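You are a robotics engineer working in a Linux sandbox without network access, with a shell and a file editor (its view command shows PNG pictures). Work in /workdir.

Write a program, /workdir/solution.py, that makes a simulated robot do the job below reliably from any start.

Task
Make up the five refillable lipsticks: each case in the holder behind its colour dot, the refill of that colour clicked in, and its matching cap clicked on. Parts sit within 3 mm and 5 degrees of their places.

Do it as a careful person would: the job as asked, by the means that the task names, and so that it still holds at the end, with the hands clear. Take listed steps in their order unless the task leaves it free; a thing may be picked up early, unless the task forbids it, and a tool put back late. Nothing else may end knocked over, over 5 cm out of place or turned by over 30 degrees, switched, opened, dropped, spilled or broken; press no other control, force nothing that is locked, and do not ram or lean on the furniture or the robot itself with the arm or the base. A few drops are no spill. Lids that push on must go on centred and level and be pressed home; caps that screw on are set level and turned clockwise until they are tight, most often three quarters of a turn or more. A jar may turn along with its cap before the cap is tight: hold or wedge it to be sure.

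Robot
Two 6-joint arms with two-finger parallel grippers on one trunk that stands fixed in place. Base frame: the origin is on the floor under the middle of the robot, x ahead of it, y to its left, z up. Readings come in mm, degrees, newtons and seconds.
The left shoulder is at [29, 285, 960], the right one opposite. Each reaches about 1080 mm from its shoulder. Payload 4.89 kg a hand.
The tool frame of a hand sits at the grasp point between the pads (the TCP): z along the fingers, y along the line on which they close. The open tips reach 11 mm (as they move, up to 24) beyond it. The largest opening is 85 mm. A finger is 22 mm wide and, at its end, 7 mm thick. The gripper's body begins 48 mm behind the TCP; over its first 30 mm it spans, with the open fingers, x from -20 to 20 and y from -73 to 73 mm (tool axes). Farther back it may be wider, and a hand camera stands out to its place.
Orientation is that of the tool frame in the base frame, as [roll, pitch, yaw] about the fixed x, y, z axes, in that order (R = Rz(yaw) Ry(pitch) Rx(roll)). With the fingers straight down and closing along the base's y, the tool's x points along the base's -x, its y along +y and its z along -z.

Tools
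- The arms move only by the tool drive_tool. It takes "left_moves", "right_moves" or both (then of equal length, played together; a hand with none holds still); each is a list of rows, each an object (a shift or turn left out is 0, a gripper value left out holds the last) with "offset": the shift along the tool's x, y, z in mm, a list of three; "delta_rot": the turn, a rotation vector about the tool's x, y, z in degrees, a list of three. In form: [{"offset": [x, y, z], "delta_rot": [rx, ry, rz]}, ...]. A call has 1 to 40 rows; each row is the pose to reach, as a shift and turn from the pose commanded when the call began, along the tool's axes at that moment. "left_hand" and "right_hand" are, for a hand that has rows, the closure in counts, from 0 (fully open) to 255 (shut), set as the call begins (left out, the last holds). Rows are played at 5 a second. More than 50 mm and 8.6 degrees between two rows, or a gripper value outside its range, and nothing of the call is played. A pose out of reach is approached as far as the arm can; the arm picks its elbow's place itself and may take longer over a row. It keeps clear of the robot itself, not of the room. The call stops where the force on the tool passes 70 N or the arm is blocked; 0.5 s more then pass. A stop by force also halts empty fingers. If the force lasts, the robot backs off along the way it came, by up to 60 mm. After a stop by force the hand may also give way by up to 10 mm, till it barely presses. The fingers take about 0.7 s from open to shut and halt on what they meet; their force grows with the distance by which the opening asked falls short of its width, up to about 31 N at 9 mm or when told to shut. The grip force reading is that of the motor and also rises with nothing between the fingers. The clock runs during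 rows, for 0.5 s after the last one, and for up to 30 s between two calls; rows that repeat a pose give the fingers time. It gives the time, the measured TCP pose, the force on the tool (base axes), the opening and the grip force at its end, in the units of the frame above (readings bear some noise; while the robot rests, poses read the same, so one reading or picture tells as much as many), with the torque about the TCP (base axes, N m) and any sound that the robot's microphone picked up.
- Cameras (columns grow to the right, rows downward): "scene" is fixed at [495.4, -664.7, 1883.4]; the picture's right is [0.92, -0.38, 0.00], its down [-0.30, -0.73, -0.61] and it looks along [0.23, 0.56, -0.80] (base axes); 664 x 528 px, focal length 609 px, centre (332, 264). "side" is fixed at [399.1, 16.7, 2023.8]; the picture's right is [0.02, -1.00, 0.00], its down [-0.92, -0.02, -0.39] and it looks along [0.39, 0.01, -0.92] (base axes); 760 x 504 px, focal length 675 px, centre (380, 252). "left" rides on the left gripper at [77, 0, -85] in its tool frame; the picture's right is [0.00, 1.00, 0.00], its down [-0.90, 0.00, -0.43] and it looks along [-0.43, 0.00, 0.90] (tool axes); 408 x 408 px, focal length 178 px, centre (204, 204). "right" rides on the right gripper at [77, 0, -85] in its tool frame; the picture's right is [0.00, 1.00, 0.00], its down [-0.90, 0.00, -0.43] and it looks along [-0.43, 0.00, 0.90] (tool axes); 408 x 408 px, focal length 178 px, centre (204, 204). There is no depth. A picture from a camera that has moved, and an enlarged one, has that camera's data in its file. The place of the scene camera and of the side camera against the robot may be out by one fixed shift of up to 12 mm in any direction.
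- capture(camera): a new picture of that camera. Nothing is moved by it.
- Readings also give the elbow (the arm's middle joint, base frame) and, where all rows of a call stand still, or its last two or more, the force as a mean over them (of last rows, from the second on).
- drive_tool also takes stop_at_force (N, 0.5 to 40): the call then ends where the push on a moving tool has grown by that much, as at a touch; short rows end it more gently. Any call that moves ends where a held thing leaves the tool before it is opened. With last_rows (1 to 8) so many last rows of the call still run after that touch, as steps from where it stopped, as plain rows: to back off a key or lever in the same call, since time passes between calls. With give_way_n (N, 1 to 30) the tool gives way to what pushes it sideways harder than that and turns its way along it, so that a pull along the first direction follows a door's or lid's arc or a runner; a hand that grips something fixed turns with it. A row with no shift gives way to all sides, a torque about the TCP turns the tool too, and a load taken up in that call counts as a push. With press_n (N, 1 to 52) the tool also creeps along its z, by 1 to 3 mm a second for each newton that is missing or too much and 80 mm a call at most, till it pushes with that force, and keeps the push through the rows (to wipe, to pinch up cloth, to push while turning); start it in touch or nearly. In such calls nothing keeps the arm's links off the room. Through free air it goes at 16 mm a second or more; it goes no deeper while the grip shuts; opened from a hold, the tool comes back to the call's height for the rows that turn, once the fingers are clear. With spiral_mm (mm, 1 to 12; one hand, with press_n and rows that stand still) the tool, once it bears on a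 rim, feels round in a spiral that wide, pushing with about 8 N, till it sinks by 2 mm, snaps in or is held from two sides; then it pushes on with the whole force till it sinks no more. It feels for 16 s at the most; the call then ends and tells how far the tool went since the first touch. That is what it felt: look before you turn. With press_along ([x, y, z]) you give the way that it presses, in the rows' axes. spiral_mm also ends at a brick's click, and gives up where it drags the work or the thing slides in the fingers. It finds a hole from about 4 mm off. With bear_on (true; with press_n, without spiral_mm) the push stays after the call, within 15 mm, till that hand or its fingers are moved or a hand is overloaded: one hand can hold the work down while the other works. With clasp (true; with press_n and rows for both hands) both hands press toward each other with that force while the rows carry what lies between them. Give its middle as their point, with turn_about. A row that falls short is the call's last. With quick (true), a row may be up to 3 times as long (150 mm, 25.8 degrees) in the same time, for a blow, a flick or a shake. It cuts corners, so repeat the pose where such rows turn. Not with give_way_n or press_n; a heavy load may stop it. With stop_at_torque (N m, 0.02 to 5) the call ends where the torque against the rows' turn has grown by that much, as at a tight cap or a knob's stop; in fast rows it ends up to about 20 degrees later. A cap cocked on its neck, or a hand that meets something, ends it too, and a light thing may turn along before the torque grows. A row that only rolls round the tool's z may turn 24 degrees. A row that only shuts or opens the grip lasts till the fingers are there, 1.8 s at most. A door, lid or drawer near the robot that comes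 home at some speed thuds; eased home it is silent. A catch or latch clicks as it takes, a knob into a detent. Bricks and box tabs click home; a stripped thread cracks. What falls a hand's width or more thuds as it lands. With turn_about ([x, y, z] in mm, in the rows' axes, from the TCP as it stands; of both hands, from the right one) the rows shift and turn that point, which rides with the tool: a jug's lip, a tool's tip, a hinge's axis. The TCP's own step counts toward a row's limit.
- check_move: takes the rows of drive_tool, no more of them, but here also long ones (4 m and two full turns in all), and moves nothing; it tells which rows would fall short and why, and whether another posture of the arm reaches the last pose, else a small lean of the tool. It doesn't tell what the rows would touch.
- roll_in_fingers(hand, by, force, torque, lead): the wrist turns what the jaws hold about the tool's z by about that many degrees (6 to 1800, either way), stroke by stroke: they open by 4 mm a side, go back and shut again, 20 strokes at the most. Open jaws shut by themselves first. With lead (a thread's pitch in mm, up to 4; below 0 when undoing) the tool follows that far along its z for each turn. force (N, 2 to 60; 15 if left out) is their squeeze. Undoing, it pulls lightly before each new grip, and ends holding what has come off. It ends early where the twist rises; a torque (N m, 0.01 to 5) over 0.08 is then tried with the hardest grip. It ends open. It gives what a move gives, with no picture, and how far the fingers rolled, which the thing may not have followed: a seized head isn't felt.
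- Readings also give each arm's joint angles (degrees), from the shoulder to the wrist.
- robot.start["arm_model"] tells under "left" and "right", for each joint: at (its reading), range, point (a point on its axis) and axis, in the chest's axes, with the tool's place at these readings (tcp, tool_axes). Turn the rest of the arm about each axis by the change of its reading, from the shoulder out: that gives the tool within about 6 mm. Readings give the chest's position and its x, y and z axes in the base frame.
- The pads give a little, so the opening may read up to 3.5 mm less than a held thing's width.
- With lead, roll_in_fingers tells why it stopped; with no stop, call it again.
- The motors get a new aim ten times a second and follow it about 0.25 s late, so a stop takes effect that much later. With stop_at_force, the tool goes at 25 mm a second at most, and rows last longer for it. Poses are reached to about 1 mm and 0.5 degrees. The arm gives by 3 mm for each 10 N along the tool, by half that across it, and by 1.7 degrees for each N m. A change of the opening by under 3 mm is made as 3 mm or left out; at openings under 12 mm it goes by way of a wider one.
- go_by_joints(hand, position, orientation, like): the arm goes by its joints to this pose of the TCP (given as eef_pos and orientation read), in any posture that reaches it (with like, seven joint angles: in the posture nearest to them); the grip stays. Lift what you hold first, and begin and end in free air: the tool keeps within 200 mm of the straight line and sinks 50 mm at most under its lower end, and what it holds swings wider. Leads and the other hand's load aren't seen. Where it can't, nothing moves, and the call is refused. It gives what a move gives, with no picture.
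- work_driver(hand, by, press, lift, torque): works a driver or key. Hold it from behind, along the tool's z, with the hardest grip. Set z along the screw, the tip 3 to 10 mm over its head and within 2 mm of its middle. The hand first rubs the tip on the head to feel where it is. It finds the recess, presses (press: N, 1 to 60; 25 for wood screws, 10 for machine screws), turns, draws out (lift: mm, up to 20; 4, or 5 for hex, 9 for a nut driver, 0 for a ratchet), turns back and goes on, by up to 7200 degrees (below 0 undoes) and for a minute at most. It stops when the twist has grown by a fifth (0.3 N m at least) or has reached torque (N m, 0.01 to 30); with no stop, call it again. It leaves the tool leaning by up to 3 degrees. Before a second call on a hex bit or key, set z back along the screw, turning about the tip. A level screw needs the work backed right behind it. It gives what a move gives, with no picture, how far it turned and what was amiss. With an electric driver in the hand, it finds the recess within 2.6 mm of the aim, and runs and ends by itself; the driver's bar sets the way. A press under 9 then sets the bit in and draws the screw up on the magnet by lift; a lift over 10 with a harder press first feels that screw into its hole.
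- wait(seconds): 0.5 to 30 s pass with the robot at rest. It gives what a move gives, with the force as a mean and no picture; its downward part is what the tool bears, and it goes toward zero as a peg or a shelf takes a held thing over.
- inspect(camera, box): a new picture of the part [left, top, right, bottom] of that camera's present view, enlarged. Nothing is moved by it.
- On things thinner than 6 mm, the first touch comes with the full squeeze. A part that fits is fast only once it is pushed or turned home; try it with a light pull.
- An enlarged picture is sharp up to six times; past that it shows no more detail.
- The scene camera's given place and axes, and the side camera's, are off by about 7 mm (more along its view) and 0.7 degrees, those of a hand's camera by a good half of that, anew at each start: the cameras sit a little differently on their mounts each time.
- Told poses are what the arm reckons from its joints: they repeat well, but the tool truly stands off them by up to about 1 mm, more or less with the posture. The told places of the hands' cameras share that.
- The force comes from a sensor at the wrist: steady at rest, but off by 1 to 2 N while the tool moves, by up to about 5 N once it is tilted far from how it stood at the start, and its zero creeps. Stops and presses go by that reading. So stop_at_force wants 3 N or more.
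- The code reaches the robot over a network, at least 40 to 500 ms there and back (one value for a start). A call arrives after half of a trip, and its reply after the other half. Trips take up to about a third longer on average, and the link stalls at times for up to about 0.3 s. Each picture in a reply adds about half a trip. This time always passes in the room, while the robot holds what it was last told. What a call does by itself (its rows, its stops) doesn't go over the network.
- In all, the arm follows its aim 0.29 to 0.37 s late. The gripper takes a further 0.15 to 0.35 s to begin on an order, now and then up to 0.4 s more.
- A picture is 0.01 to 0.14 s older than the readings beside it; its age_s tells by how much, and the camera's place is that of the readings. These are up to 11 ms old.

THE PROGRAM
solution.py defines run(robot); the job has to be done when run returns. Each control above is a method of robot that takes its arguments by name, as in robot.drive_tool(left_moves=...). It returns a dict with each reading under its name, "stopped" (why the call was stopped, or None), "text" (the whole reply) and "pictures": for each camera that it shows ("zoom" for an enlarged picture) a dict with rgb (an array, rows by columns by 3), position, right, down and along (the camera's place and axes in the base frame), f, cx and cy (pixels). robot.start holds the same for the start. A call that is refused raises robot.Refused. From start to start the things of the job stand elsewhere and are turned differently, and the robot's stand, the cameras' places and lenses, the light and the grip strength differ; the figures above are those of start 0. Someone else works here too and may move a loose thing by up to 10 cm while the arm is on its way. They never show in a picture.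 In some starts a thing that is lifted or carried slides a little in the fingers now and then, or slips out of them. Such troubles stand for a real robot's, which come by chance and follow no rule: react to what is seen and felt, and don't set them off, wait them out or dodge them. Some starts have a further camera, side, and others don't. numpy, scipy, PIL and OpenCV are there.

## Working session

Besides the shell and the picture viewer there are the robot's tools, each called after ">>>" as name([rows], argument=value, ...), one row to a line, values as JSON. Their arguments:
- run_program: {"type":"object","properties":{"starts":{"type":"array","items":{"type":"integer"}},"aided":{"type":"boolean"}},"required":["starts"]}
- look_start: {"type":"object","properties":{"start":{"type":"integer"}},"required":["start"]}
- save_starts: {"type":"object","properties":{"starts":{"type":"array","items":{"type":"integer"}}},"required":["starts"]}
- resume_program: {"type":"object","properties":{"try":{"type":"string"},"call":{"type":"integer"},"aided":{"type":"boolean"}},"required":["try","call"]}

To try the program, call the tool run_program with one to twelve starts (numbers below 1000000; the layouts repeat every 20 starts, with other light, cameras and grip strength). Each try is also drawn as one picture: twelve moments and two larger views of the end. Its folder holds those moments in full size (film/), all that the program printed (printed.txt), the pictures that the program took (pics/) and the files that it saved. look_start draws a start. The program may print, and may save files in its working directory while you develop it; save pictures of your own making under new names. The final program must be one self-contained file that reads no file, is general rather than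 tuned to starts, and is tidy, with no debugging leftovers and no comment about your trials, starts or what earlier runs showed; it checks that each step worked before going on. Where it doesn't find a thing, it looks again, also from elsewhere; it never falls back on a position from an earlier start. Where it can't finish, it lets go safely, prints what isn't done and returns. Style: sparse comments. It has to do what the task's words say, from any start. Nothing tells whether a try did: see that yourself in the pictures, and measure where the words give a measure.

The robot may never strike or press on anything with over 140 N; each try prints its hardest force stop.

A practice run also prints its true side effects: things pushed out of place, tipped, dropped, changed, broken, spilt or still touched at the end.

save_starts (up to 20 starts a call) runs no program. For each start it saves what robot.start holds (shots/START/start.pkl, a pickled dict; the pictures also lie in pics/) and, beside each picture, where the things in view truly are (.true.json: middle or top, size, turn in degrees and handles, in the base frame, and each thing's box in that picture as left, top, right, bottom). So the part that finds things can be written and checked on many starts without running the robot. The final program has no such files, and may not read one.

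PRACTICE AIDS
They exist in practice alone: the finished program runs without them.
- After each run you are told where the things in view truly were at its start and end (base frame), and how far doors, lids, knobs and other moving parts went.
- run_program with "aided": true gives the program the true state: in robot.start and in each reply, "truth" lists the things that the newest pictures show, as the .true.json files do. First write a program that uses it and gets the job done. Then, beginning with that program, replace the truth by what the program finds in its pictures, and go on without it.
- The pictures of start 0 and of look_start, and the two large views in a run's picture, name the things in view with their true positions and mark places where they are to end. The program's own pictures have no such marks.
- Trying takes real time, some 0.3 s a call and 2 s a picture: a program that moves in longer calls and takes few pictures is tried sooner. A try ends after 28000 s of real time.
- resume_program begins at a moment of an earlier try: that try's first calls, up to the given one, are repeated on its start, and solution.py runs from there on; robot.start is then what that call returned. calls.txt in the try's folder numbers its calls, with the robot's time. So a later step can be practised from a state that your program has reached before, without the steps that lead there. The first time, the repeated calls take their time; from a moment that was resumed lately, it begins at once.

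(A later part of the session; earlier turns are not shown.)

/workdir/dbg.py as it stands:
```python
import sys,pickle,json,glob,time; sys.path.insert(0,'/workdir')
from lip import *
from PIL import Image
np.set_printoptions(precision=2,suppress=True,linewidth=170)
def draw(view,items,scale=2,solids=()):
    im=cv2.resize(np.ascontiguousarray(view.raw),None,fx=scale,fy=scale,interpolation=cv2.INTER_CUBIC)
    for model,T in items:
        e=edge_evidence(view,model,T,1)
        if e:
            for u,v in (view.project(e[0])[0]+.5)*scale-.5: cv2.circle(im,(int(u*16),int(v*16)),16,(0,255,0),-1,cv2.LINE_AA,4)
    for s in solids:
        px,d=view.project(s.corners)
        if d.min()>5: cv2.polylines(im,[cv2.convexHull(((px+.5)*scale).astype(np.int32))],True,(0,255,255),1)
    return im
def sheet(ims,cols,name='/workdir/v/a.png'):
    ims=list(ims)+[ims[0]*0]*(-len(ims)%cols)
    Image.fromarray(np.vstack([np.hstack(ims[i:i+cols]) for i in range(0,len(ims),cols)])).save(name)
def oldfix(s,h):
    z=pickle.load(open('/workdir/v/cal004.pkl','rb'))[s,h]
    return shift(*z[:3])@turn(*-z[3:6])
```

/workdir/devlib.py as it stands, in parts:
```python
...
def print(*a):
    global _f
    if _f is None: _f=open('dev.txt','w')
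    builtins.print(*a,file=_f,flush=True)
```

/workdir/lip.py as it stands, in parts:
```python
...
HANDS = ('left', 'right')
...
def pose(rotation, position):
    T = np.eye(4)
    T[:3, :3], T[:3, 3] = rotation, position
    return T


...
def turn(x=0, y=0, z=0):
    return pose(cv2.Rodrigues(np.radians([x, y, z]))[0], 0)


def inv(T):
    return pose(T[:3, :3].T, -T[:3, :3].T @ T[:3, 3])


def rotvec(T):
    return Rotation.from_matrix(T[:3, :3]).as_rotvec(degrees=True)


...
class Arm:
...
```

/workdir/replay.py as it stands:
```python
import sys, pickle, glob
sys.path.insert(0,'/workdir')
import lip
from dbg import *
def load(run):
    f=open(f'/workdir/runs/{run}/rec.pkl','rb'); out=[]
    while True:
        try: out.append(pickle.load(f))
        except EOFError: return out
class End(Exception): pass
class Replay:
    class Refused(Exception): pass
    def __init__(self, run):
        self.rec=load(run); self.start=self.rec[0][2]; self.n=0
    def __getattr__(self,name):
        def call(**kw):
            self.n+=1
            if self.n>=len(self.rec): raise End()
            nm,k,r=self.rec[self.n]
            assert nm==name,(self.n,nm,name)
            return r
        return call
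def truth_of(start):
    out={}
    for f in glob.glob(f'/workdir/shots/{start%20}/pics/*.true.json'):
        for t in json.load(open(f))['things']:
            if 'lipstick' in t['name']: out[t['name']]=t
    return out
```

>>> run_program(starts=[1,0,10,17], aided=true)

```text
start 1: the program ran to its end; ended at 2494 s after 989 calls; force stops 0; side effects: none; picture: runs/013_start1/film.png
truly, at the start (base frame, mm): red lipstick case middle [717.0, 307.0, 786.0], turned -102.0 degrees; pink lipstick case middle [717.0, 199.0, 786.0], turned -95.0 degrees; orange lipstick case middle [717.0, 415.0, 786.0], turned -88.0 degrees; purple lipstick case middle [717.0, 253.0, 786.0], turned -81.0 degrees; brown lipstick case middle [717.0, 361.0, 786.0], turned -74.0 degrees; red lipstick refill middle [735.0, -273.0, 801.0], turned -90.0 degrees; pink lipstick refill middle [779.0, -129.0, 801.0], turned -90.0 degrees; orange lipstick refill middle [779.0, -321.0, 801.0], turned -90.0 degrees; purple lipstick refill middle [779.0, -225.0, 801.0], turned -90.0 degrees; brown lipstick refill middle [735.0, -177.0, 801.0], turned -90.0 degrees; red lipstick cap middle [797.0, 199.0, 794.0], turned -80.0 degrees; pink lipstick cap middle [797.0, 361.0, 794.0], turned -86.0 degrees; orange lipstick cap middle [797.0, 253.0, 794.0], turned -92.0 degrees; purple lipstick cap middle [797.0, 415.0, 794.0], turned -98.0 degrees; brown lipstick cap middle [797.0, 307.0, 794.0], turned -104.0 degrees; eye pencil middle [919.0, -318.0, 835.0], turned -89.0 degrees
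truly, at the end (base frame, mm): red lipstick case middle [760.0, 125.0, 798.0], turned -91.0 degrees; pink lipstick case middle [759.0, 79.0, 798.0], turned -91.0 degrees; orange lipstick case middle [759.0, 33.0, 798.0], turned -91.0 degrees; purple lipstick case middle [758.0, -13.0, 798.0], turned -91.0 degrees; brown lipstick case middle [757.0, -56.0, 804.0], turned -91.0 degrees; red lipstick refill middle [760.0, 125.0, 826.0], turned -88.0 degrees; pink lipstick refill middle [759.0, 79.0, 826.0], turned -86.0 degrees; orange lipstick refill middle [759.0, 33.0, 826.0], turned -86.0 degrees; purple lipstick refill middle [758.0, -13.0, 826.0], turned -91.0 degrees; brown lipstick refill middle [690.0, 189.0, 801.0], turned -56.0 degrees; red lipstick cap middle [760.0, 125.0, 841.0], turned -90.0 degrees; pink lipstick cap middle [759.0, 79.0, 841.0], turned -90.0 degrees; orange lipstick cap middle [759.0, 33.0, 841.0], turned -91.0 degrees; purple lipstick cap middle [758.0, -13.0, 841.0], turned -90.0 degrees; brown lipstick cap middle [798.0, 307.0, 794.0], turned -104.0 degrees; clear plastic bag middle [556.0, 752.0, 773.0]
Trouble: the red case is not in its seat
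Trouble: the red case is not in its seat
Trouble: the red case is not in its seat
Trouble: the orange case is not in its seat
Trouble: the brown case was not gripped
Trouble: the pink refill did not go in
Trouble: the orange refill did not go in
Trouble: the brown refill did not go in
Trouble: the brown refill could not be lined up
Trouble: the brown refill did not go in
Trouble: the brown refill could not be lined up
Trouble: the brown refill did not go in
Trouble: the brown refill did not go in
Trouble: the brown refill did not go in
Trouble: the brown refill did not go in
Trouble: the orange cap is not in its seat
Trouble: the brown case was not gripped
Trouble: the brown case is no longer where it was
Trouble: no way was found to take the remaining parts
Trouble: the red cap is not in its seat
Trouble: the red cap is not in its seat
Trouble: the red cap is not in its seat
Trouble: the red cap is not in its seat
Not done: the brown case is not fitted; the orange refill is not fitted; the brown refill is not fitted; the red cap is not fitted; the orange cap is not fitted; the brown cap is not fitted

start 0: the program ran to its end; ended at 1117 s after 542 calls; force stops 0; side effects: none; picture: runs/013_start0/film.png
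truly, at the start (base frame, mm): red lipstick case middle [767.0, 207.0, 786.0], turned -102.0 degrees; pink lipstick case middle [767.0, 99.0, 786.0], turned -95.0 degrees; orange lipstick case middle [767.0, 315.0, 786.0], turned -88.0 degrees; purple lipstick case middle [776.0, 146.0, 786.0], turned 11.0 degrees; brown lipstick case middle [767.0, 261.0, 786.0], turned -74.0 degrees; red lipstick refill middle [785.0, -373.0, 801.0], turned -90.0 degrees; pink lipstick refill middle [829.0, -229.0, 801.0], turned -90.0 degrees; orange lipstick refill middle [829.0, -421.0, 801.0], turned -90.0 degrees; purple lipstick refill middle [829.0, -325.0, 801.0], turned -90.0 degrees; brown lipstick refill middle [785.0, -277.0, 801.0], turned -90.0 degrees; red lipstick cap middle [847.0, 99.0, 794.0], turned -80.0 degrees; pink lipstick cap middle [847.0, 261.0, 794.0], turned -86.0 degrees; orange lipstick cap middle [847.0, 153.0, 794.0], turned -92.0 degrees; purple lipstick cap middle [851.0, 300.0, 780.0], turned -138.0 degrees; brown lipstick cap middle [847.0, 207.0, 794.0], turned -104.0 degrees
truly, at the end (base frame, mm): red lipstick case middle [810.0, 31.0, 798.0], turned -90.0 degrees; pink lipstick case middle [810.0, -15.0, 798.0], turned -91.0 degrees; orange lipstick case middle [809.0, -61.0, 798.0], turned -91.0 degrees; purple lipstick case middle [809.0, -106.0, 798.0], turned -1.0 degrees; brown lipstick case middle [809.0, -152.0, 798.0], turned -91.0 degrees; red lipstick refill middle [810.0, 31.0, 826.0], turned -90.0 degrees; pink lipstick refill middle [810.0, -15.0, 826.0], turned -82.0 degrees; orange lipstick refill middle [809.0, -61.0, 826.0], turned -90.0 degrees; purple lipstick refill middle [809.0, -106.0, 826.0], turned -91.0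 degrees; brown lipstick refill middle [809.0, -152.0, 826.0], turned -90.0 degrees; red lipstick cap middle [810.0, 31.0, 841.0], turned -91.0 degrees; pink lipstick cap middle [848.0, 261.0, 794.0], turned -86.0 degrees; orange lipstick cap middle [809.0, -61.0, 841.0], turned -91.0 degrees; purple lipstick cap middle [852.0, 300.0, 780.0], turned -135.0 degrees; brown lipstick cap middle [848.0, 207.0, 794.0], turned -104.0 degrees; clear plastic bag middle [606.0, 652.0, 773.0]
Trouble: the purple case is not in its seat
Trouble: the pink refill did not go in
Trouble: the pink refill is not in its seat
Trouble: the pink refill is not in its seat
Trouble: the pink refill is not in its seat
Trouble: the pink refill is not in its seat
Trouble: the pink refill is not in its seat
Trouble: the pink refill is not in its seat
Trouble: the pink refill is not in its seat
Trouble: the brown refill is not in its seat
Trouble: the brown refill is not in its seat
Trouble: the brown refill is not in its seat
Trouble: the brown refill is not in its seat
Trouble: the brown refill is not in its seat
Trouble: the brown refill is not in its seat
Trouble: no way was found to take the remaining parts
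Trouble: no way was found to take the remaining parts
Not done: the pink refill is not fitted; the brown refill is not fitted; the pink cap is not fitted; the purple cap is not fitted; the brown cap is not fitted

start 10: the program ran to its end; ended at 1721 s after 810 calls; force stops 0; side effects: none; picture: runs/013_start10/film.png
truly, at the start (base frame, mm): red lipstick case middle [837.0, 151.0, 786.0], turned 12.0 degrees; pink lipstick case middle [817.0, 49.0, 786.0], turned -95.0 degrees; orange lipstick case middle [817.0, 265.0, 786.0], turned -88.0 degrees; purple lipstick case middle [817.0, 103.0, 786.0], turned -81.0 degrees; brown lipstick case middle [817.0, 211.0, 786.0], turned -74.0 degrees; red lipstick refill middle [835.0, -423.0, 801.0], turned -90.0 degrees; pink lipstick refill middle [879.0, -279.0, 801.0], turned -90.0 degrees; orange lipstick refill middle [879.0, -471.0, 801.0], turned -90.0 degrees; purple lipstick refill middle [879.0, -375.0, 801.0], turned -90.0 degrees; brown lipstick refill middle [835.0, -327.0, 801.0], turned -90.0 degrees; red lipstick cap middle [897.0, 49.0, 794.0], turned -80.0 degrees; pink lipstick cap middle [902.0, 224.0, 780.0], turned -168.0 degrees; orange lipstick cap middle [912.0, 106.0, 780.0], turned -162.0 degrees; purple lipstick cap middle [897.0, 265.0, 794.0], turned -98.0 degrees; brown lipstick cap middle [897.0, 157.0, 794.0], turned -104.0 degrees; side hook middle [1024.0, 125.0, 815.0], turned 108.0 degrees
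truly, at the end (base frame, mm): red lipstick case middle [865.0, -20.0, 798.0], turned 0.0 degrees; pink lipstick case middle [864.0, -66.0, 798.0], turned -90.0 degrees; orange lipstick case middle [864.0, -112.0, 798.0], turned -88.0 degrees; purple lipstick case middle [864.0, -158.0, 798.0], turned -90.0 degrees; brown lipstick case middle [863.0, -204.0, 798.0], turned -90.0 degrees; red lipstick refill middle [865.0, -20.0, 826.0], turned -90.0 degrees; pink lipstick refill middle [864.0, -66.0, 826.0], turned -90.0 degrees; orange lipstick refill middle [864.0, -112.0, 826.0], turned -89.0 degrees; purple lipstick refill middle [864.0, -158.0, 826.0], turned -89.0 degrees; brown lipstick refill middle [863.0, -204.0, 826.0], turned -90.0 degrees; red lipstick cap middle [865.0, -20.0, 841.0], turned -90.0 degrees; pink lipstick cap middle [864.0, -66.0, 841.0], turned 89.0 degrees; orange lipstick cap middle [864.0, -112.0, 841.0], turned -178.0 degrees; purple lipstick cap middle [864.0, -158.0, 841.0], turned -90.0 degrees; brown lipstick cap middle [863.0, -204.0, 841.0], turned -90.0 degrees; clear plastic bag middle [656.0, 602.0, 773.0]
Trouble: the pink refill did not go in
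Trouble: the pink refill could not be lined up
Not done: the red refill is not fitted; the orange refill is not fitted; the purple refill is not fitted; the red cap is not fitted; the orange cap is not fitted; the purple cap is not fitted; the brown cap is not fitted

start 17: the program ran to its end; ended at 635 s after 302 calls; force stops 0; side effects: none; picture: runs/013_start17/film.png
truly, at the start (base frame, mm): red lipstick case middle [817.0, 357.0, 786.0], turned -102.0 degrees; pink lipstick case middle [817.0, 249.0, 786.0], turned -95.0 degrees; orange lipstick case middle [817.0, 465.0, 786.0], turned -88.0 degrees; purple lipstick case middle [831.0, 306.0, 786.0], turned 104.0 degrees; brown lipstick case middle [817.0, 411.0, 786.0], turned -74.0 degrees; red lipstick refill middle [835.0, -223.0, 801.0], turned -90.0 degrees; pink lipstick refill middle [879.0, -79.0, 801.0], turned -90.0 degrees; orange lipstick refill middle [879.0, -271.0, 801.0], turned -90.0 degrees; purple lipstick refill middle [879.0, -175.0, 801.0], turned -90.0 degrees; brown lipstick refill middle [835.0, -127.0, 801.0], turned -90.0 degrees; red lipstick cap middle [897.0, 249.0, 794.0], turned -80.0 degrees; pink lipstick cap middle [897.0, 411.0, 794.0], turned -86.0 degrees; orange lipstick cap middle [897.0, 303.0, 794.0], turned -92.0 degrees; purple lipstick cap middle [897.0, 465.0, 794.0], turned -98.0 degrees; brown lipstick cap middle [901.0, 369.0, 780.0], turned -149.0 degrees
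truly, at the end (base frame, mm): red lipstick case middle [860.0, 182.0, 798.0], turned -90.0 degrees; pink lipstick case middle [861.0, 136.0, 798.0], turned -90.0 degrees; orange lipstick case middle [860.0, 90.0, 798.0], turned -90.0 degrees; purple lipstick case middle [860.0, 44.0, 798.0], turned 90.0 degrees; brown lipstick case middle [860.0, -2.0, 798.0], turned -90.0 degrees; red lipstick refill middle [860.0, 182.0, 826.0], turned -90.0 degrees; pink lipstick refill middle [861.0, 136.0, 826.0], turned -90.0 degrees; orange lipstick refill middle [860.0, 90.0, 826.0], turned -90.0 degrees; purple lipstick refill middle [860.0, 44.0, 826.0], turned -90.0 degrees; brown lipstick refill middle [860.0, -2.0, 826.0], turned -90.0 degrees; red lipstick cap middle [860.0, 182.0, 841.0], turned -90.0 degrees; pink lipstick cap middle [861.0, 136.0, 841.0], turned -90.0 degrees; orange lipstick cap middle [860.0, 90.0, 841.0], turned -90.0 degrees; purple lipstick cap middle [860.0, 44.0, 841.0], turned -90.0 degrees; brown lipstick cap middle [860.0, -2.0, 841.0], turned 180.0 degrees
All five lipsticks are made up.
```

```bash
cd /workdir; tail -1 runs/013_*/dev.txt | grep END; grep -v "found" runs/013_start1/dev.txt | cut -c1-150 | head -120
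```

```text
[4 10s] holder [ 3.86  2.71 -6.08] 0.59 0.82 636 0.9
[6 12s] holder [ 0.86 -0.43  0.37] -0.04 0.82 632 0.97
[8 15s] holder [ 1.6  -0.69  1.84] -0.1 0.83 561 1.0
[10 19s] holder [-1.23 -4.1   1.86] -0.09 0.82 531 1.0
[12 23s] holder [ 1.14 -8.42  1.67] -0.16 0.87 505 1.0
[14 25s] holder [-0.04 -7.4   2.34] -0.13 0.84 551 1.0
[16 31s] holder [ 1.74 -0.47  1.68] -0.13 0.83 596 0.99
[18 35s] holder [ 5.9  -0.94  1.61] -0.09 0.84 545 0.99
[18 35s] calibrate left [ -3.52  -0.09   2.    -0.27  -0.25   0.28 756.88  40.13 796.9    0.13] 0.08 7
[21 43s] holder [-3.06 -1.71 -2.15] -0.05 0.9 634 0.99
[23 46s] holder [-2.62 -1.62 -1.19] -0.09 0.87 565 1.0
[25 50s] holder [-2.86 -1.08 -1.34] -0.08 0.87 546 1.0
[27 53s] holder [-1.79 -0.34 -1.75] -0.07 0.91 526 1.0
[29 56s] holder [-2.24 -0.68 -0.73] -0.16 0.88 566 1.0
[31 62s] holder [-2.68 -1.8  -1.11] -0.09 0.87 591 1.0
[33 66s] holder [-1.71 -1.93 -1.43] -0.08 0.86 571 1.0
[33 66s] calibrate right [  0.72   0.01   1.06  -0.09  -0.04  -0.04 754.95  38.95 794.55   0.06] 0.1 7
[46 92s] MOVE red case left lean 0 0 yaw -13 0 to [763. 132. 782.] 0
[48 97s] refind red case 50.43 [ 0.27 -0.37 -0.27] [-0.02 -0.06  0.48]
[51 106s] gripped red case 22.8 [-0.05 -0.36 -0.05]
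[52 108s]       TRUE red lipstick case [717.0, 306.0, 811.0] -102.0 0
[53 112s]       TRUE red lipstick case [761.0, 131.0, 836.0] -90.0 0
[54 112s] track red case 69.25 [-0.73 -0.6   0.35] [-0.25 -0.35  0.18]
[54 112s] holder [ 0.04  0.01 -0.3 ] -0.05 0.67 198 1.0
[55 114s]       TRUE red lipstick case [761.0, 132.0, 820.0] -89.0 1
[56 116s]      drive_tool STOP stopped in row 8 (left hand): touch th 
[56 116s]       TRUE red lipstick case [762.0, 132.0, 811.0] -89.0 1
[56 116s] lowered case 12.06 [ 0.98 -0.15]
[57 135s]       TRUE red lipstick case [759.0, 130.0, 798.0] -89.0 1
[57 135s]       TRUE lipstick holder [754.0, 37.0, 782.0] -89.0 0
[57 135s] spiral case -0.84 [-2.32 -2.05]
[59 140s] opened [-0.08 -0.    0.1 ]
[61 141s] refind red case 48.68 [-1.58 -2.84 -2.56] [-0.85 -0.71 -0.26]
[61 141s] PRINT Trouble: the red case is not in its seat
[68 153s] MOVE red case left lean 0 0 yaw 1 0 to [763. 132. 782.] 0
[70 159s] refind red case 50.66 [ 0.43 -0.36 -0.1 ] [-0.01  0.01 -0.9 ]
[73 168s] gripped red case 23.2 [-0.31  0.15  0.38]
[75 172s] opened [ 0.1  -0.08  0.1 ]
[77 174s] refind red case 46.89 [-2.9  -2.31 -1.36] [0.29 0.59 0.15]
[77 174s] PRINT Trouble: the red case is not in its seat
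[84 186s] MOVE red case left lean 0 0 yaw 2 0 to [763. 132. 782.] 0
[86 192s] refind red case 44.93 [ 0.47 -0.31 -0.1 ] [-0.03  0.02 -2.24]
[89 201s] gripped red case 23.2 [0.34 0.11 0.76]
[90 203s]       TRUE red lipstick case [758.0, 128.0, 838.0] -90.0 0
[91 205s]       TRUE red lipstick case [761.0, 131.0, 835.0] -90.0 0
[92 205s] track red case 68.32 [-0.46 -0.47  0.5 ] [-0.57 -0.55  0.1 ]
[92 205s] holder [-2.43 -2.77 -0.46] 0.63 0.7 203 1.0
[93 207s]       TRUE red lipstick case [757.0, 130.0, 820.0] -89.0 1
[94 209s]      drive_tool STOP stopped in row 8 (left hand): touch th 
[94 209s]       TRUE red lipstick case [758.0, 130.0, 812.0] -89.0 0
[94 209s] lowered case 13.09 [0.6  0.13]
[95 218s]      drive_tool STOP stopped in row 3 (left hand): it sank and bears again, or is held from two sides; the commanded pose is now the measure
[95 218s]       TRUE red lipstick case [757.0, 128.0, 798.0] -90.0 0
[95 218s] spiral case -0.81 [-0.7  -1.47]
[97 222s] opened [-0.1  0.   0. ]
[99 223s] refind red case -14.8 [-0.73 -3.19 -1.52] [ 0.56  0.31 -0.45]
[99 223s] PRINT Trouble: the red case is not in its seat
[106 235s] MOVE red case left lean 0 0 yaw 2 0 to [763. 132. 782.] 0
[108 241s] refind red case 44.81 [ 0.42 -0.11 -0.11] [-0.02  0.02 -1.62]
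[111 251s] gripped red case 22.8 [ 0.02 -0.07 -0.01]
[112 252s]       TRUE red lipstick case [758.0, 127.0, 839.0] -90.0 0
[113 254s]       TRUE red lipstick case [762.0, 132.0, 836.0] -90.0 0
[114 254s] track red case 68.62 [-1.03 -0.89  0.35] [ 0.32 -0.77  0.19]
[114 254s] holder [-3.54 -4.16 -0.4 ] 0.92 0.68 201 1.0
[115 257s]       TRUE red lipstick case [686.0, 44.0, 964.0] -90.0 25
[116 257s] holder [-4.13 -3.78  0.06] 0.94 0.82 636 0.94
[117 260s]       TRUE red lipstick case [756.0, 128.0, 836.0] -89.0 1
[118 260s] track red case 68.89 [-0.06  0.05  0.1 ] [-0.09 -0.01  0.11]
[118 260s] holder [ 0.59 -0.52 -0.36] -0.04 0.68 198 1.0
[119 262s]       TRUE red lipstick case [756.0, 128.0, 820.0] -88.0 1
[120 266s]       TRUE red lipstick case [756.0, 128.0, 798.0] -88.0 0
[120 266s] lowered case -0.92 [0.53 0.24]
[122 270s] opened [-0.08 -0.   -0.  ]
[124 271s] refind red case 50.91 [ 0.44 -2.23 -0.92] [-2.88  0.31 -0.5 ]
[124 271s] MOVE pink case left lean 0 0 yaw -5 1 to [758.  82. 782.] 0
[126 274s] refind pink case 55.77 [ 0.33  0.06 -0.22] [ 0.   -0.01 -0.25]
[129 283s] gripped pink case 23.2 [-0.04  0.34  1.11]
[130 284s]       TRUE pink lipstick case [717.0, 198.0, 811.0] -95.0 0
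[131 288s]       TRUE pink lipstick case [757.0, 82.0, 835.0] -89.0 0
[132 288s] track pink case 66.65 [-0.59 -0.58  0.45] [-0.31 -0.18  0.11]
[132 288s] holder [ 0.36 -0.54 -0.14] 0.01 0.64 238 1.0
[133 290s]       TRUE pink lipstick case [756.0, 82.0, 820.0] -89.0 0
[134 292s]      drive_tool STOP stopped in row 7 (left hand): touch th 
[134 292s]       TRUE pink lipstick case [756.0, 82.0, 813.0] -89.0 0
[134 292s] lowered case 13.96 [-0.57  0.16]
[135 297s]      drive_tool STOP stopped in row 3 (left hand): it sank and bears again, or is held from two sides; the commanded pose is now the measur
[135 297s]       TRUE pink lipstick case [757.0, 82.0, 798.0] -89.0 0
[135 297s] spiral case -0.84 [0.73 0.26]
[137 301s] opened [0.  0.  0.1]
[139 303s] refind pink case 52.15 [ 1.38 -0.42 -1.48] [-0.48 -0.6  -0.24]
[139 303s] MOVE orange case left lean 0 0 yaw 2 1 to [759.  36. 782.] 0
[141 306s] refind orange case 56.7 [ 0.12 -0.22 -0.24] [-0.   -0.03  0.65]
[144 316s] gripped orange case 23.2 [-0.3  -0.04  0.55]
[145 317s]       TRUE orange lipstick case [717.0, 414.0, 810.0] -88.0 1
[146 322s]       TRUE orange lipstick case [756.0, 36.0, 836.0] -89.0 1
[147 322s] track orange case 67.37 [-1.05 -0.85  0.89] [ 0.28 -0.53  0.3 ]
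[147 322s] holder [ 0.24 -0.3   0.05] -0.04 0.63 236 0.99
[148 324s]       TRUE orange lipstick case [757.0, 37.0, 820.0] -89.0 0
[149 328s]       TRUE orange lipstick case [758.0, 36.0, 798.0] -89.0 1
[149 328s] lowered case -0.88 [ 0.97 -0.67]
[151 332s] opened [-0.02  0.    0.1 ]
[153 334s] refind orange case 54.55 [ 2.07 -1.49 -2.35] [-1.39 -1.65 -0.41]
[153 334s] PRINT Trouble: the orange case is not in its seat
[160 345s] MOVE orange case left lean 0 0 yaw 2 1 to [759.  36. 782.] 0
[162 352s] refind orange case 50.96 [ 0.36 -0.19 -0.06] [-0.01  0.   -1.46]
[165 362s] gripped orange case 23.2 [0.22 0.11 0.59]
[167 366s] opened [0.  0.  0.1]
[169 367s] refind orange case 54.84 [ 0.55 -0.93 -0.85] [-0.16 -0.46 -0.61]
[169 367s] MOVE purple case left lean 0 0 yaw 9 1 to [760. -10. 782.] 0
[171 370s] refind purple case 45.87 [ 0.22  0.02 -0.29] [-0.01 -0.11  0.24]
[174 380s] gripped purple case 23.2 [0.48 0.14 0.36]
[175 381s]       TRUE purple lipstick case [717.0, 253.0, 811.0] -81.0 0
[176 386s]       TRUE purple lipstick case [759.0, -10.0, 835.0] -88.0 1
[177 386s] track purple case 61.55 [-0.97 -0.78  0.88] [ 0.2  -0.09 -0.08]
[177 386s] holder [ 0.32 -0.46  0.08] -0.02 0.65 238 1.0
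[178 388s]       TRUE purple lipstick case [758.0, -10.0, 820.0] -89.0 1
[179 390s]      drive_tool STOP stopped in row 8 (left hand): touch th 
[179 390s]       TRUE purple lipstick case [758.0, -10.0, 812.0] -89.0 1
[179 390s] lowered case 12.65 [0.53 0.07]
[180 400s]      drive_tool STOP stopped in row 3 (left hand): it sank and bears again, or is held from two sides; the commanded pose is now the measurtail: option used in invalid context -- 1
```

```bash
cd /workdir && grep -h END runs/013_*/dev.txt; cat > noise.py <<'E'
from replay import *
def tool(r,h): return pose(Rotation.from_euler('xyz',r[h+'_orientation'],degrees=True).as_matrix(),r[h+'_eef_pos'])
rec=load(sys.argv[1]); a,b=int(sys.argv[2]),int(sys.argv[3])
cmd={h:tool(rec[0][2],h) for h in HANDS}; last={h:np.array(rec[0][2][h+'_joint angles']) for h in HANDS}
for n,(nm,kw,r) in enumerate(rec):
    if nm!='drive_tool': continue
    h='left' if 'left_moves' in kw else 'right'; row=kw[h+'_moves'][-1]
    prev=cmd[h]; cmd[h]=cmd[h]@pose(turn(*row['delta_rot'])[:3,:3],row['offset']); m=tool(r,h); q=np.array(r[h+'_joint angles'])
    if a<=n<=b: print(n,h[0],len(kw[h+'_moves']),'move',(cmd[h]-prev)[:3,3].round(1),'err',(m-cmd[h])[:3,3],rotvec(m@inv(cmd[h])).round(1),'dq',(q-last[h])[[0,1,3,4,5,6]].round(1),[k for k in kw if 'moves' not in k],'STOP' if r['stopped'] else '')
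    if r['stopped'] or 'press_n' in kw: cmd[h]=m
    last[h]=q
E
python3 noise.py 013_start17 44 100
```

```text
[542 1116s] END real 3197.35 cpu 80.1
[989 2494s] END real 8043.05 cpu 167.99
[810 1721s] END real 4887.63 cpu 112.43
[302 634s] END real 1790.2 cpu 35.03
45 l 9 move [-87.   37.1 -14.4] err [0.24 0.02 0.27] [ 0.1  0.1 -0.2] dq [ -9.6 -21.7  47.4  41.4 -19.  -42. ] ['left_hand'] 
47 l 8 move [  9.8 -29.6 -83.1] err [ 0.04 -0.15 -0.12] [-0.2  0.1 -0.1] dq [  8.5  13.  -16.9 -19.9  18.8  29.6] ['left_hand'] 
49 l 2 move [  0.    0.1 -11.9] err [ 0.13 -0.36 -0.31] [ 0.1 -0.  -0.1] dq [0.2 0.7 0.8 1.9 0.6 1.7] [] 
50 l 23 move [ -0.2   0.1 -42.8] err [-0.31 -0.53 -0.19] [ 0.1 -0.  -0.1] dq [-0.2  2.8  1.8  4.3 -0.4 -0.2] ['stop_at_force'] 
51 l 1 move [0. 0. 0.] err [-0.31 -0.53 -0.09] [ 0.1 -0.  -0.1] dq [0. 0. 0. 0. 0. 0.] ['left_hand'] 
52 l 2 move [ 0.  0. 25.] err [-0.52 -0.37 -0.39] [ 0.1 -0.  -0.1] dq [ 0.  -1.7 -0.9 -2.6  0.   0. ] [] 
53 l 13 move [  45.5 -174.9   24.6] err [-0.7  -0.44 -0.38] [-0.1 -0.2 -0.1] dq [ 12.7   9.8 -22.5 -12.7   0.   24.8] [] 
55 l 2 move [ -0.8   1.  -14.8] err [-0.11  0.28 -0.24] [-0.3 -0.   0. ] dq [-0.2  1.1 -0.1  0.2 -0.6  0.3] [] 
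56 l 13 move [ -0.5  -0.6 -23.1] err [ 0.12 -0.11  0.4 ] [-0.2 -0.2  0.1] dq [0.2 1.  1.6 2.9 0.4 0.1] ['stop_at_force'] 
57 l 3 move [0. 0. 0.] err [ 0.02 -0.31  0.3 ] [-0.1 -0.2  0.1] dq [0.  0.  0.1 0.1 0.1 0. ] ['press_n', 'press_along'] 
58 l 1 move [0. 0. 0.] err [-0.1  0.   0. ] [ 0.  -0.1 -0. ] dq [ 0.  -0.1  0.1  0.2  0.   0.1] ['left_hand'] 
59 l 3 move [ 0.1  0.  55. ] err [ 0.1 -0.2 -2.7] [ 0.3  0.3 -0. ] dq [ 0.1 -2.1 -3.9 -6.5  0.2  0. ] [] 
61 l 3 move [-44.5  67.   -9.8] err [-0.18  0.56 -2.62] [-0.1  0.2 -0.1] dq [-4.7 -9.4 19.2 10.7 -0.4 -9.4] ['left_hand'] 
63 l 2 move [  0.6  -1.2 -11.6] err [-0.04  0.02 -2.69] [ 0.1  0.4 -0.1] dq [ 0.2  1.   0.   0.7  0.5 -0.8] [] 
64 l 23 move [  0.1   0.4 -42.9] err [-0.14  0.28 -2.76] [ 0.3  0.6 -0.1] dq [0.  2.6 2.  4.6 0.  0. ] ['stop_at_force'] 
65 l 1 move [0. 0. 0.] err [-0.44  0.38 -2.46] [ 0.2  0.2 -0.1] dq [-0.1 -0.2  0.5  0.7 -0.1 -0.1] ['left_hand'] 
66 l 2 move [-0.1  0.1 25. ] err [-0.06  0.41 -2.56] [ 0.2  0.2 -0.1] dq [ 0.  -1.6 -1.1 -2.7 -0.1  0. ] [] 
67 l 11 move [  44.6 -113.2   24.4] err [-0.35  0.31 -3.4 ] [-0.   0.1 -0.1] dq [  7.7  10.4 -23.5 -13.4  -0.1  13. ] [] 
69 l 2 move [ -0.4   0.9 -13.8] err [-0.29  0.45 -2.9 ] [-0.   0.  -0.3] dq [-0.1  0.5  1.2  1.6  0.  -0.1] [] 
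70 l 13 move [ -0.1  -0.1 -23.5] err [-0.04 -0.11 -2.29] [ 0.1 -0.  -0.3] dq [0.1 1.2 1.  2.3 0.1 0.3] ['stop_at_force'] 
71 l 3 move [0. 0. 0.] err [-0.14  0.09 -2.39] [ 0.2 -0.1 -0.2] dq [ 0.  -0.1  0.3  0.3  0.1  0.1] ['press_n', 'press_along'] 
72 l 1 move [0. 0. 0.] err [0. 0. 0.] [ 0.  -0.1  0. ] dq [ 0.  -0.1  0.1  0.1  0.   0. ] ['left_hand'] 
73 l 3 move [ 0.1  0.  55. ] err [ 0.   0.2 -2.7] [-0.2  0.4 -0. ] dq [-0.1 -2.1 -4.  -6.4 -0.2 -0.1] [] 
75 l 9 move [-44.  328.6  -8.5] err [-0.75  0.23 -3.08] [-0.1  0.3  0. ] dq [-23.9 -14.   27.6  13.8   0.3 -22.5] ['left_hand'] 
77 l 2 move [  0.5  -0.1 -12.6] err [-1.06 -0.02 -3.63] [0.1 0.5 0.2] dq [0.1 0.9 0.6 1.4 0.  0. ] [] 
78 l 23 move [  0.6   0.2 -42.4] err [-0.56  0.39 -3.09] [-0.3  0.4  0.4] dq [-0.2  2.8  1.7  4.6 -0.5 -0.2] ['stop_at_force'] 
79 l 1 move [0. 0. 0.] err [-0.56  0.39 -2.89] [-0.3  0.4  0.4] dq [0.  0.  0.  0.  0.1 0. ] ['left_hand'] 
80 l 2 move [-0.2 -0.1 25. ] err [-0.37  0.41 -3.19] [-0.3  0.4  0.4] dq [ 0.  -1.7 -0.9 -2.6 -0.1  0.1] [] 
81 l 19 move [  42.1 -375.9   22.5] err [ 0.15  0.18 -2.87] [-0.1  0.1  0.2] dq [ 27.3  15.6 -33.4 -17.7   0.6  25.4] [] 
83 l 2 move [  1.1   1.6 -12.9] err [-0.17  0.09 -2.63] [-0.1  0.5  0.2] dq [-0.3  1.2 -0.5 -0.2 -0.6  0.2] [] 
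84 l 13 move [  0.5   0.1 -23.2] err [-0.37  0.09 12.51] [0.  0.8 0.2] dq [0.  0.3 0.6 1.  0.  0. ] ['stop_at_force'] STOP
85 l 3 move [0. 0. 0.] err [  0.9  -0.4 -14.5] [ 0.   0.2 -0.5] dq [ 0.   0.9  0.2  1.   0.1 -0.5] ['press_n', 'press_along', 'spiral_mm'] STOP
86 l 3 move [0. 0. 0.] err [ 0.  -0.1 -0.1] [-0.  -0.1  0. ] dq [0.  0.  0.  0.1 0.  0. ] ['press_n', 'press_along'] 
87 l 1 move [0. 0. 0.] err [ 0.1 -0.1  0.1] [ 0.   0.1 -0. ] dq [ 0.   0.1 -0.1 -0.2  0.   0. ] ['left_hand'] 
88 l 3 move [-0.1  0.  55. ] err [ 0.1 -0.1 -2.9] [ 0.   0.1 -0. ] dq [ 0.  -1.9 -3.9 -5.8  0.   0. ] [] 
90 l 6 move [-31.6 215.9 -10.1] err [ 0.08  0.52 -2.78] [ 0.3  0.  -0.1] dq [-14.7 -15.1  30.3  16.    0.7  -0.4] ['left_hand'] 
92 l 2 move [  0.1  -1.  -12.3] err [ 0.57 -0.23 -2.43] [ 0.1  0.  -0.1] dq [-0.1  0.6  0.7  1.5 -0.5  0. ] [] 
93 l 23 move [ -0.5   0.8 -43.4] err [ 0.27  0.4  -2.57] [-0.2 -0.  -0. ] dq [-0.1  2.6  2.2  4.8  0.  -0.1] ['stop_at_force'] 
94 l 1 move [0. 0. 0.] err [ 0.27  0.4  -2.57] [-0.2 -0.  -0. ] dq [0. 0. 0. 0. 0. 0.] ['left_hand'] 
95 l 2 move [ 0.  -0.1 25. ] err [ 0.16  0.17 -2.57] [-0.1 -0.  -0. ] dq [ 0.1 -1.6 -1.  -2.7  0.   0. ] [] 
96 l 15 move [  30.8 -262.2   23.6] err [ 0.47 -0.32 -2.48] [-0.1 -0.   0.1] dq [ 17.9  17.9 -38.2 -20.6   0.1   3.9] [] 
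98 l 2 move [ -2.1   1.4 -14.6] err [ 0.29  0.35 -2.81] [ 0.1  0.1 -0.1] dq [-0.1 -0.1  2.1  1.7 -0.3 -0.1] [] 
99 l 13 move [  0.2  -0.7 -22.7] err [ 0.78  0.6  -1.54] [-0.1 -0.1  0.1] dq [-0.1  0.5  2.3  3.3 -0.4  0.4] ['stop_at_force'] 
100 l 3 move [0. 0. 0.] err [ 0.68  0.4  -1.64] [-0.1 -0.1  0.1] dq [0.  0.1 0.  0.  0.  0. ] ['press_n', 'press_along'] 
```

```bash
cd /workdir && cat > noise2.py <<'E'
from replay import *
def tool(r,h): return pose(Rotation.from_euler('xyz',r[h+'_orientation'],degrees=True).as_matrix(),r[h+'_eef_pos'])
for run in sys.argv[1:]:
    R=Replay(run); rec=R.rec; arms={h:Arm(R,h) for h in HANDS}
    D=[]; last={h:rec[0][2] for h in HANDS}; ok={h:False for h in HANDS}
    for n,(nm,kw,r) in enumerate(rec):
        if nm!='drive_tool': continue
        h='left' if 'left_moves' in kw else 'right'; rows=kw[h+'_moves']; row=rows[-1]
        m0=tool(last[h],h); m=tool(r,h); want=m0@pose(turn(*row['delta_rot'])[:3,:3],row['offset'])
        plain=not r['stopped'] and 'press_n' not in kw
        if plain and ok[h]:
            q0,q=(np.array(x[h+'_joint angles'])[arms[h].used] for x in (last[h],r))
            D.append(dict(n=n,h=h,d=(m-want)[:3,3],rot=rotvec(m@inv(want)),L=np.linalg.norm(row['offset']),rows=len(rows),dq=q-q0,guard='stop_at_force' in kw))
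        else: D.append(None)
        ok[h]=plain and not (ok.get('p')); ok['p']='press_n' in kw; last[h]=r
    G=[d for d in D if d and np.abs(d['d']).max()<2.4]
    for name,f in (('zero',lambda d:d['L']<.01),('<20',lambda d:.01<d['L']<20 and not d['guard']),('guard',lambda d:d['guard']),('20-60',lambda d:20<d['L']<60 and not d['guard']),('long',lambda d:d['L']>60)):
        x=np.array([np.r_[d['d'],d['rot']] for d in G if f(d)]); print(run,name,len(x),'mean',x.mean(0),'sd',x.std(0))
    P=np.array([np.r_[a['d'],b['d']] for a,b in zip(D,D[1:]) if a and b and a['h']==b['h'] and a['L']>1 and b['L']>1 and max(np.abs(a['d']).max(),np.abs(b['d']).max())<2.4])
    print('lag1 corr',[round(np.corrcoef(P[:,k],P[:,k+3])[0,1],2) for k in range(3)])
E
python3 noise2.py 013_start17 013_start0; for r in 1 0 10 17; do echo $r; grep -h "lowered\|spiral" runs/013_start$r/dev.txt | sed 's/\[[0-9]* [0-9]*s\] //' | tr -s ' ' | tr '\n' ';' | cut -c1-1500; echo; done
```

```text
013_start17 zero 17 mean [-0.02 -0.01  0.06 -0.02 -0.03  0.02] sd [0.08 0.05 0.12 0.09 0.17 0.12]
013_start17 <20 39 mean [ 0.03 -0.03 -0.    0.02  0.03 -0.01] sd [0.35 0.43 0.4  0.19 0.15 0.16]
013_start17 guard 27 mean [ 0.17  0.01  0.64 -0.01 -0.01  0.06] sd [0.34 0.33 0.91 0.17 0.18 0.15]
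013_start17 20-60 27 mean [-0.03  0.05 -0.09  0.   -0.   -0.01] sd [0.34 0.18 0.29 0.12 0.1  0.07]
013_start17 long 54 mean [ 0.05 -0.03  0.05 -0.02 -0.02 -0.04] sd [0.75 0.55 0.75 0.2  0.19 0.17]
lag1 corr [np.float64(-0.18), np.float64(-0.22), np.float64(-0.19)]
013_start0 zero 27 mean [-0.   -0.1   0.06 -0.01  0.02  0.03] sd [0.06 0.16 0.27 0.09 0.13 0.17]
013_start0 <20 50 mean [ 0.05  0.02  0.16 -0.06  0.03 -0.05] sd [0.38 0.45 0.39 0.16 0.18 0.17]
013_start0 guard 33 mean [ 0.18  0.    0.13  0.04 -0.07 -0.  ] sd [0.28 0.3  0.5  0.18 0.17 0.2 ]
013_start0 20-60 45 mean [ 0.04  0.04  0.04 -0.02  0.    0.01] sd [0.33 0.38 0.43 0.12 0.12 0.15]
013_start0 long 111 mean [-0.11  0.02 -0.14  0.01  0.02  0.01] sd [0.63 0.58 0.74 0.18 0.16 0.18]
lag1 corr [np.float64(-0.22), np.float64(-0.4), np.float64(-0.25)]
1
lowered case 12.06 [ 0.98 -0.15];spiral case -0.84 [-2.32 -2.05];lowered case 13.09 [0.6 0.13];spiral case -0.81 [-0.7 -1.47];lowered case -0.92 [0.53 0.24];lowered case 13.96 [-0.57 0.16];spiral case -0.84 [0.73 0.26];lowered case -0.88 [ 0.97 -0.67];lowered case 12.65 [0.53 0.07];spiral case -0.95 [-0.37 -0.83];lowered case 11.48 [ 0.96 -0.07];spiral case -1.42 [1.66 0.53];lowered refill 4.48 [ 0.03 -0.25];spiral refill 3.78 [-2.47 -1.65];lowered refill 5.61 [-0.24 -0.22];spiral refill 4.61 [-1.64 -1.92];lowered refill 5.09 [-0.33 0.3 ];spiral refill 4.79 [-0.73 -3.5 ];lowered refill 24.7 [0.29 0.51];spiral refill 5.7 [-0.41 0.81];lowered refill -2.32 [0.98 0.53];lowered refill 5.05 [-0.35 0.29];spiral refill 4.15 [-2.25 -0.71];lowered refill 5.03 [-0.28 0.12];spiral refill 4.83 [-0.48 -4.28];lowered refill 6.13 [-0.78 0.41];spiral refill 5.13 [-3.68 -0.89];lowered refill 0.33 [-0.05 -0.43];lowered refill 2.91 [0.02 0.04];lowered refill 4.83 [-0.08 0.38];spiral refill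 4.03 [-2.18 -0.42];lowered refill 5.84 [-0.33 -0.24];spiral refill 4.84 [-1.13 -2.34];lowered refill 34.61 [0.73 1.67];lowered refill 30.84 [0.97 0.43];lowered refill 24.66 [0.32 0.46];spiral refill 22.06 [-0.38 0.16];lowered refill 23.3 [0.29 0.49];spiral refill 20.8 [ 0.29 -0.51];lowered refill 23.52 [ 0.09 -0.04];spiral refill 20.92 [ 0.79 -0.84];lowered refill 29.61 [ 0.16 -0.17];lowered refill 23.39 [ 0.29 -0.07];spiral refill 21.29 [-0.21 1.03];lowered refill 22.39 [ 0.5 -0.47];spiral refill 19.89 [ 0.4 

0
lowered case -0.56 [ 0.76 -0.15];lowered case -0.29 [ 0.5 -0.02];lowered case 13.7 [0.07 0.14];spiral case -1.2 [1.07 0.44];lowered case 13.9 [-0.18 -0.19];spiral case -1.1 [-3.18 0.31];lowered case 0.03 [ 0.42 -0.32];lowered case -1.23 [ 0.71 -0.02];lowered refill -1.45 [0.21 0.06];lowered refill 5.89 [-0.87 -0.17];spiral refill 5.69 [-0.97 -2.87];lowered refill 5.59 [-0.42 -0.31];spiral refill 4.49 [-0.92 -2.11];lowered refill 25.99 [0.51 0.34];spiral refill 6.09 [-1.19 0.44];lowered refill 4.25 [-0.47 -0. ];spiral refill 3.25 [-1.87 -1.3 ];lowered refill -2.06 [ 0.37 -0.27];lowered refill -1.1 [0.26 0. ];lowered refill -1.84 [ 0.33 -0.07];lowered cap 21.21 [1.05 0.11];spiral cap -0.49 [0.95 0.11];lowered cap 0.78 [ 0.38 -0.64];

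10
lowered case 13.62 [-0.35 -0.47];spiral case -1.08 [ 0.75 -0.37];lowered case -0.97 [0.81 0.15];lowered case 13.23 [1.2 0.17];spiral case -0.87 [1.2 0.17];lowered case -0.81 [1.09 0.21];lowered case 13.73 [-0.26 -0.12];spiral case -1.17 [ 1.94 -0.22];lowered refill 0.07 [0.92 0.27];lowered refill 4.65 [ 0.18 -0.11];spiral refill 4.05 [-1.02 -1.01];lowered refill 4.91 [-0.08 0.18];spiral refill 4.31 [-1.18 1.08];lowered refill 4.65 [-0.14 0.26];spiral refill 4.15 [-1.14 0.06];lowered refill 3.45 [0.16 0.21];lowered refill 4.52 [-0.17 -0.33];spiral refill 3.82 [-2.07 -3.03];lowered refill -1.76 [ 0.43 -0.14];lowered refill 2.14 [-0.32 0.19];lowered cap 22.12 [ 0.37 -0.13];spiral cap -0.18 [0.47 0.07];lowered cap 0.34 [0.16 0.26];lowered cap 0.09 [0.06 0.15];lowered cap 21.83 [0.77 0.06];spiral cap 0.03 [0.87 0.16];lowered cap 0.54 [0.55 0.18];

17
lowered case -1.36 [ 0.23 -0.25];lowered case -1.4 [ 0.27 -0.55];lowered case 13.14 [0.01 0.03];spiral case -1.36 [ 0.91 -0.37];lowered case -0.73 [0.52 0.19];lowered case 13.16 [-0.13 0.2 ];spiral case -1.74 [1.17 0.4 ];lowered refill 0.81 [ 0.56 -0.02];lowered refill -0.4 [ 0.07 -0.38];lowered refill 0.32 [0.45 0.05];lowered refill -0.51 [0.94 0.18];lowered refill 3.16 [ 0.35 -0.23];lowered cap -0.05 [-0.03 -0.39];lowered cap 0.23 [0.6 0.1];lowered cap 0.17 [0.1 0.14];lowered cap 20.5 [ 0.39 -0.46];spiral cap -0.8 [ 0.69 -0.26];lowered cap 0.37 [0.44 0.2 ];
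```

```bash
cd /workdir && grep -h "refill" runs/013_start0/dev.txt | grep -v "found" | cut -c1-140 | head -64; grep -h "track" runs/013_start17/dev.txt | cut -c1-120
```

```text
[146 290s] MOVE red refill right lean 0 0 yaw 11 11 to [808.  34. 794.] 0
[149 297s] refind red refill 34.89 [-0.59  0.12  0.01] [-0.01 -0.01  2.2 ]
[152 306s] gripped red refill 15.6 [ 0.28 -0.09  0.13]
[153 307s]       TRUE red lipstick refill [785.0, -372.0, 844.0] -90.0 1
[154 312s]       TRUE red lipstick refill [809.0, 34.0, 870.0] -90.0 1
[155 312s] track red refill 41.19 [-1.41  0.5   2.58] [ 0.81  0.41 -0.04]
[156 314s]       TRUE red lipstick refill [807.0, 33.0, 857.0] -90.0 1
[157 318s]       TRUE red lipstick refill [808.0, 32.0, 827.0] -91.0 1
[157 318s] lowered refill -1.45 [0.21 0.06]
[162 324s] refind red refill 32.1 [ 0.35 -0.47  0.75] [ 0.22 -0.2   0.05]
[162 324s] MOVE pink refill right lean 0 0 yaw 1 1 to [808. -12. 794.] 0
[164 327s] refind pink refill 39.43 [-0.28 -0.17  0.03] [ 0.02 -0.01 -1.31]
[167 336s] gripped pink refill 16.1 [ 0.49  0.13 -0.28]
[168 338s]       TRUE pink lipstick refill [829.0, -228.0, 845.0] -90.0 1
[169 341s]       TRUE pink lipstick refill [809.0, -12.0, 869.0] -90.0 1
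[170 341s] track pink refill 39.03 [ 2.07  0.3  -4.58] [ 0.67 -1.55  0.02]
[171 342s]       TRUE pink lipstick refill [811.0, -13.0, 850.0] -91.0 2
[172 346s]       TRUE pink lipstick refill [810.0, -13.0, 827.0] -90.0 2
[172 346s] lowered refill 5.89 [-0.87 -0.17]
[173 354s] spiral refill 5.69 [-0.97 -2.87]
[174 355s]       TRUE pink lipstick refill [810.0, -16.0, 865.0] -89.0 4
[175 357s]       TRUE pink lipstick refill [811.0, -13.0, 866.0] -89.0 4
[176 357s] track pink refill 34.46 [ 1.11  0.9  -0.16] [-0.85  1.86 -0.02]
[177 358s]       TRUE pink lipstick refill [811.0, -13.0, 849.0] -90.0 2
[178 362s]       TRUE pink lipstick refill [810.0, -14.0, 827.0] -90.0 2
[178 362s] lowered refill 5.59 [-0.42 -0.31]
[179 379s] spiral refill 4.49 [-0.92 -2.11]
[180 381s]       TRUE pink lipstick refill [811.0, -17.0, 862.0] -86.0 1
[181 382s]       TRUE pink lipstick refill [811.0, -13.0, 865.0] -86.0 2
[182 382s] track pink refill 36.49 [ 0.48 -0.15 -1.31] [-0.06  0.01 -0.  ]
[183 384s]       TRUE pink lipstick refill [811.0, -15.0, 850.0] -86.0 2
[184 385s]       TRUE pink lipstick refill [812.0, -15.0, 847.0] -87.0 2
[184 385s] lowered refill 25.99 [0.51 0.34]
[185 389s]       TRUE pink lipstick refill [810.0, -15.0, 827.0] -86.0 3
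[185 389s] spiral refill 6.09 [-1.19  0.44]
[186 391s]       TRUE pink lipstick refill [810.0, -15.0, 864.0] -86.0 3
[186 391s] PRINT Trouble: the pink refill did not go in
[187 394s]       TRUE pink lipstick refill [747.0, 90.0, 822.0] -88.0 2
[188 397s]       TRUE pink lipstick refill [747.0, 89.0, 802.0] -88.0 2
[198 414s] MOVE pink refill left lean 0 0 yaw -4 -4 to [808. -12. 794.] 0
[200 420s] refind pink refill 44.11 [ 0.4  -0.11  0.04] [ 0.03  0.02 -0.59]
[203 429s] gripped pink refill 16.1 [-0.07  0.02 -0.41]
[204 430s]       TRUE pink lipstick refill [745.0, 89.0, 827.0] -88.0 0
[205 433s]       TRUE pink lipstick refill [808.0, -14.0, 869.0] -88.0 0
[206 433s] track pink refill 39.76 [ 1.4  -0.23 -3.23] [ 0.08 -0.7  -0.02]
[207 434s]       TRUE pink lipstick refill [810.0, -15.0, 851.0] -89.0 1
[208 438s]       TRUE pink lipstick refill [809.0, -15.0, 827.0] -89.0 1
[208 438s] lowered refill 4.25 [-0.47 -0.  ]
[209 456s] spiral refill 3.25 [-1.87 -1.3 ]
[214 462s] refind pink refill 34.0 [ 0.17 -2.88  0.85] [ 0.11 -0.22  0.55]
[214 462s] PRINT Trouble: the pink refill is not in its seat
[222 477s] MOVE pink refill left lean 0 0 yaw -13 -13 to [808. -12. 794.] 0
[225 486s] refind pink refill 34.71 [0.19 0.25 0.01] [-0.04  0.   -0.01]
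[228 495s] gripped pink refill 16.1 [0.59 0.51 0.12]
[234 503s] refind pink refill 31.95 [ 0.53 -2.72  1.5 ] [ 0.18 -0.47 -0.51]
[234 503s] PRINT Trouble: the pink refill is not in its seat
[242 518s] MOVE pink refill left lean 0 0 yaw -13 -13 to [808. -12. 794.] 0
[245 528s] refind pink refill 34.28 [ 0.02 -0.1   0.02] [-0.03  0.    0.1 ]
[248 537s] gripped pink refill 16.1 [ 0.14 -0.04  0.29]
[254 545s] refind pink refill 35.11 [ 0.58 -3.07  2.13] [-0.25 -0.44 -0.18]
[254 545s] PRINT Trouble: the pink refill is not in its seat
[262 559s] MOVE pink refill left lean 0 0 yaw -13 -13 to [808. -12. 794.] 0
[265 569s] refind pink refill 34.96 [ 0.12 -0.22  0.02] [-0.03  0.    0.19]
[268 578s] gripped pink refill 16.1 [ 0.4  -0.38  0.79]
[54 101s] track red case 69.38 [-0.73 -0.63  1.29] [-0.4  -0.49  0.32]
[68 126s] track pink case 66.04 [-0.15 -0.72  1.28] [-0.21  0.05  0.19]
[82 154s] track orange case 66.52 [-0.64 -0.72  1.46] [-0.3  -0.23  0.29]
[97 187s] track purple case 64.43 [-1.   -0.63  1.14] [-0.43 -0.31  0.3 ]
[111 215s] track brown case 62.88 [-1.57 -0.99  1.69] [ 0.3  -0.61  0.  ]
[127 255s] track red refill 52.68 [-1.6  -0.8   1.18] [ 0.36 -0.18 -0.17]
[144 294s] track pink refill 45.37 [-0.93 -0.48  1.49] [-0.62  0.    0.22]
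[160 329s] track orange refill 51.46 [-0.83 -1.15  0.93] [ 0.96  0.02 -0.33]
[175 358s] track purple refill 35.75 [-1.73 -0.26  2.07] [-0.31 -0.22  0.07]
[190 387s] track brown refill 38.38 [-1.79 -0.8   2.2 ] [ 0.6   0.29 -0.1 ]
[206 419s] track red cap 47.01 [-0.6  -0.68  0.46] [-0.16 -0.28  0.03]
[220 449s] track pink cap 41.23 [-0.64 -0.72  0.44] [-0.06 -0.18  0.27]
[234 479s] track orange cap 42.84 [-0.37 -0.95  0.73] [0.25 0.14 0.11]
[248 511s] track purple cap 46.8 [ 0.06 -0.64  0.86] [-0.19  0.03  0.31]
[262 549s] track brown cap 25.05 [ 0.13 -0.61  0.51] [-0.28  0.42  0.44]
[274 577s] track brown cap 14.98 [ 5.01  0.25 -2.92] [-0.24  3.76  0.28]
[287 604s] track brown cap 28.74 [-0.92 -0.48  0.66] [-0.2  -0.55  0.  ]
```

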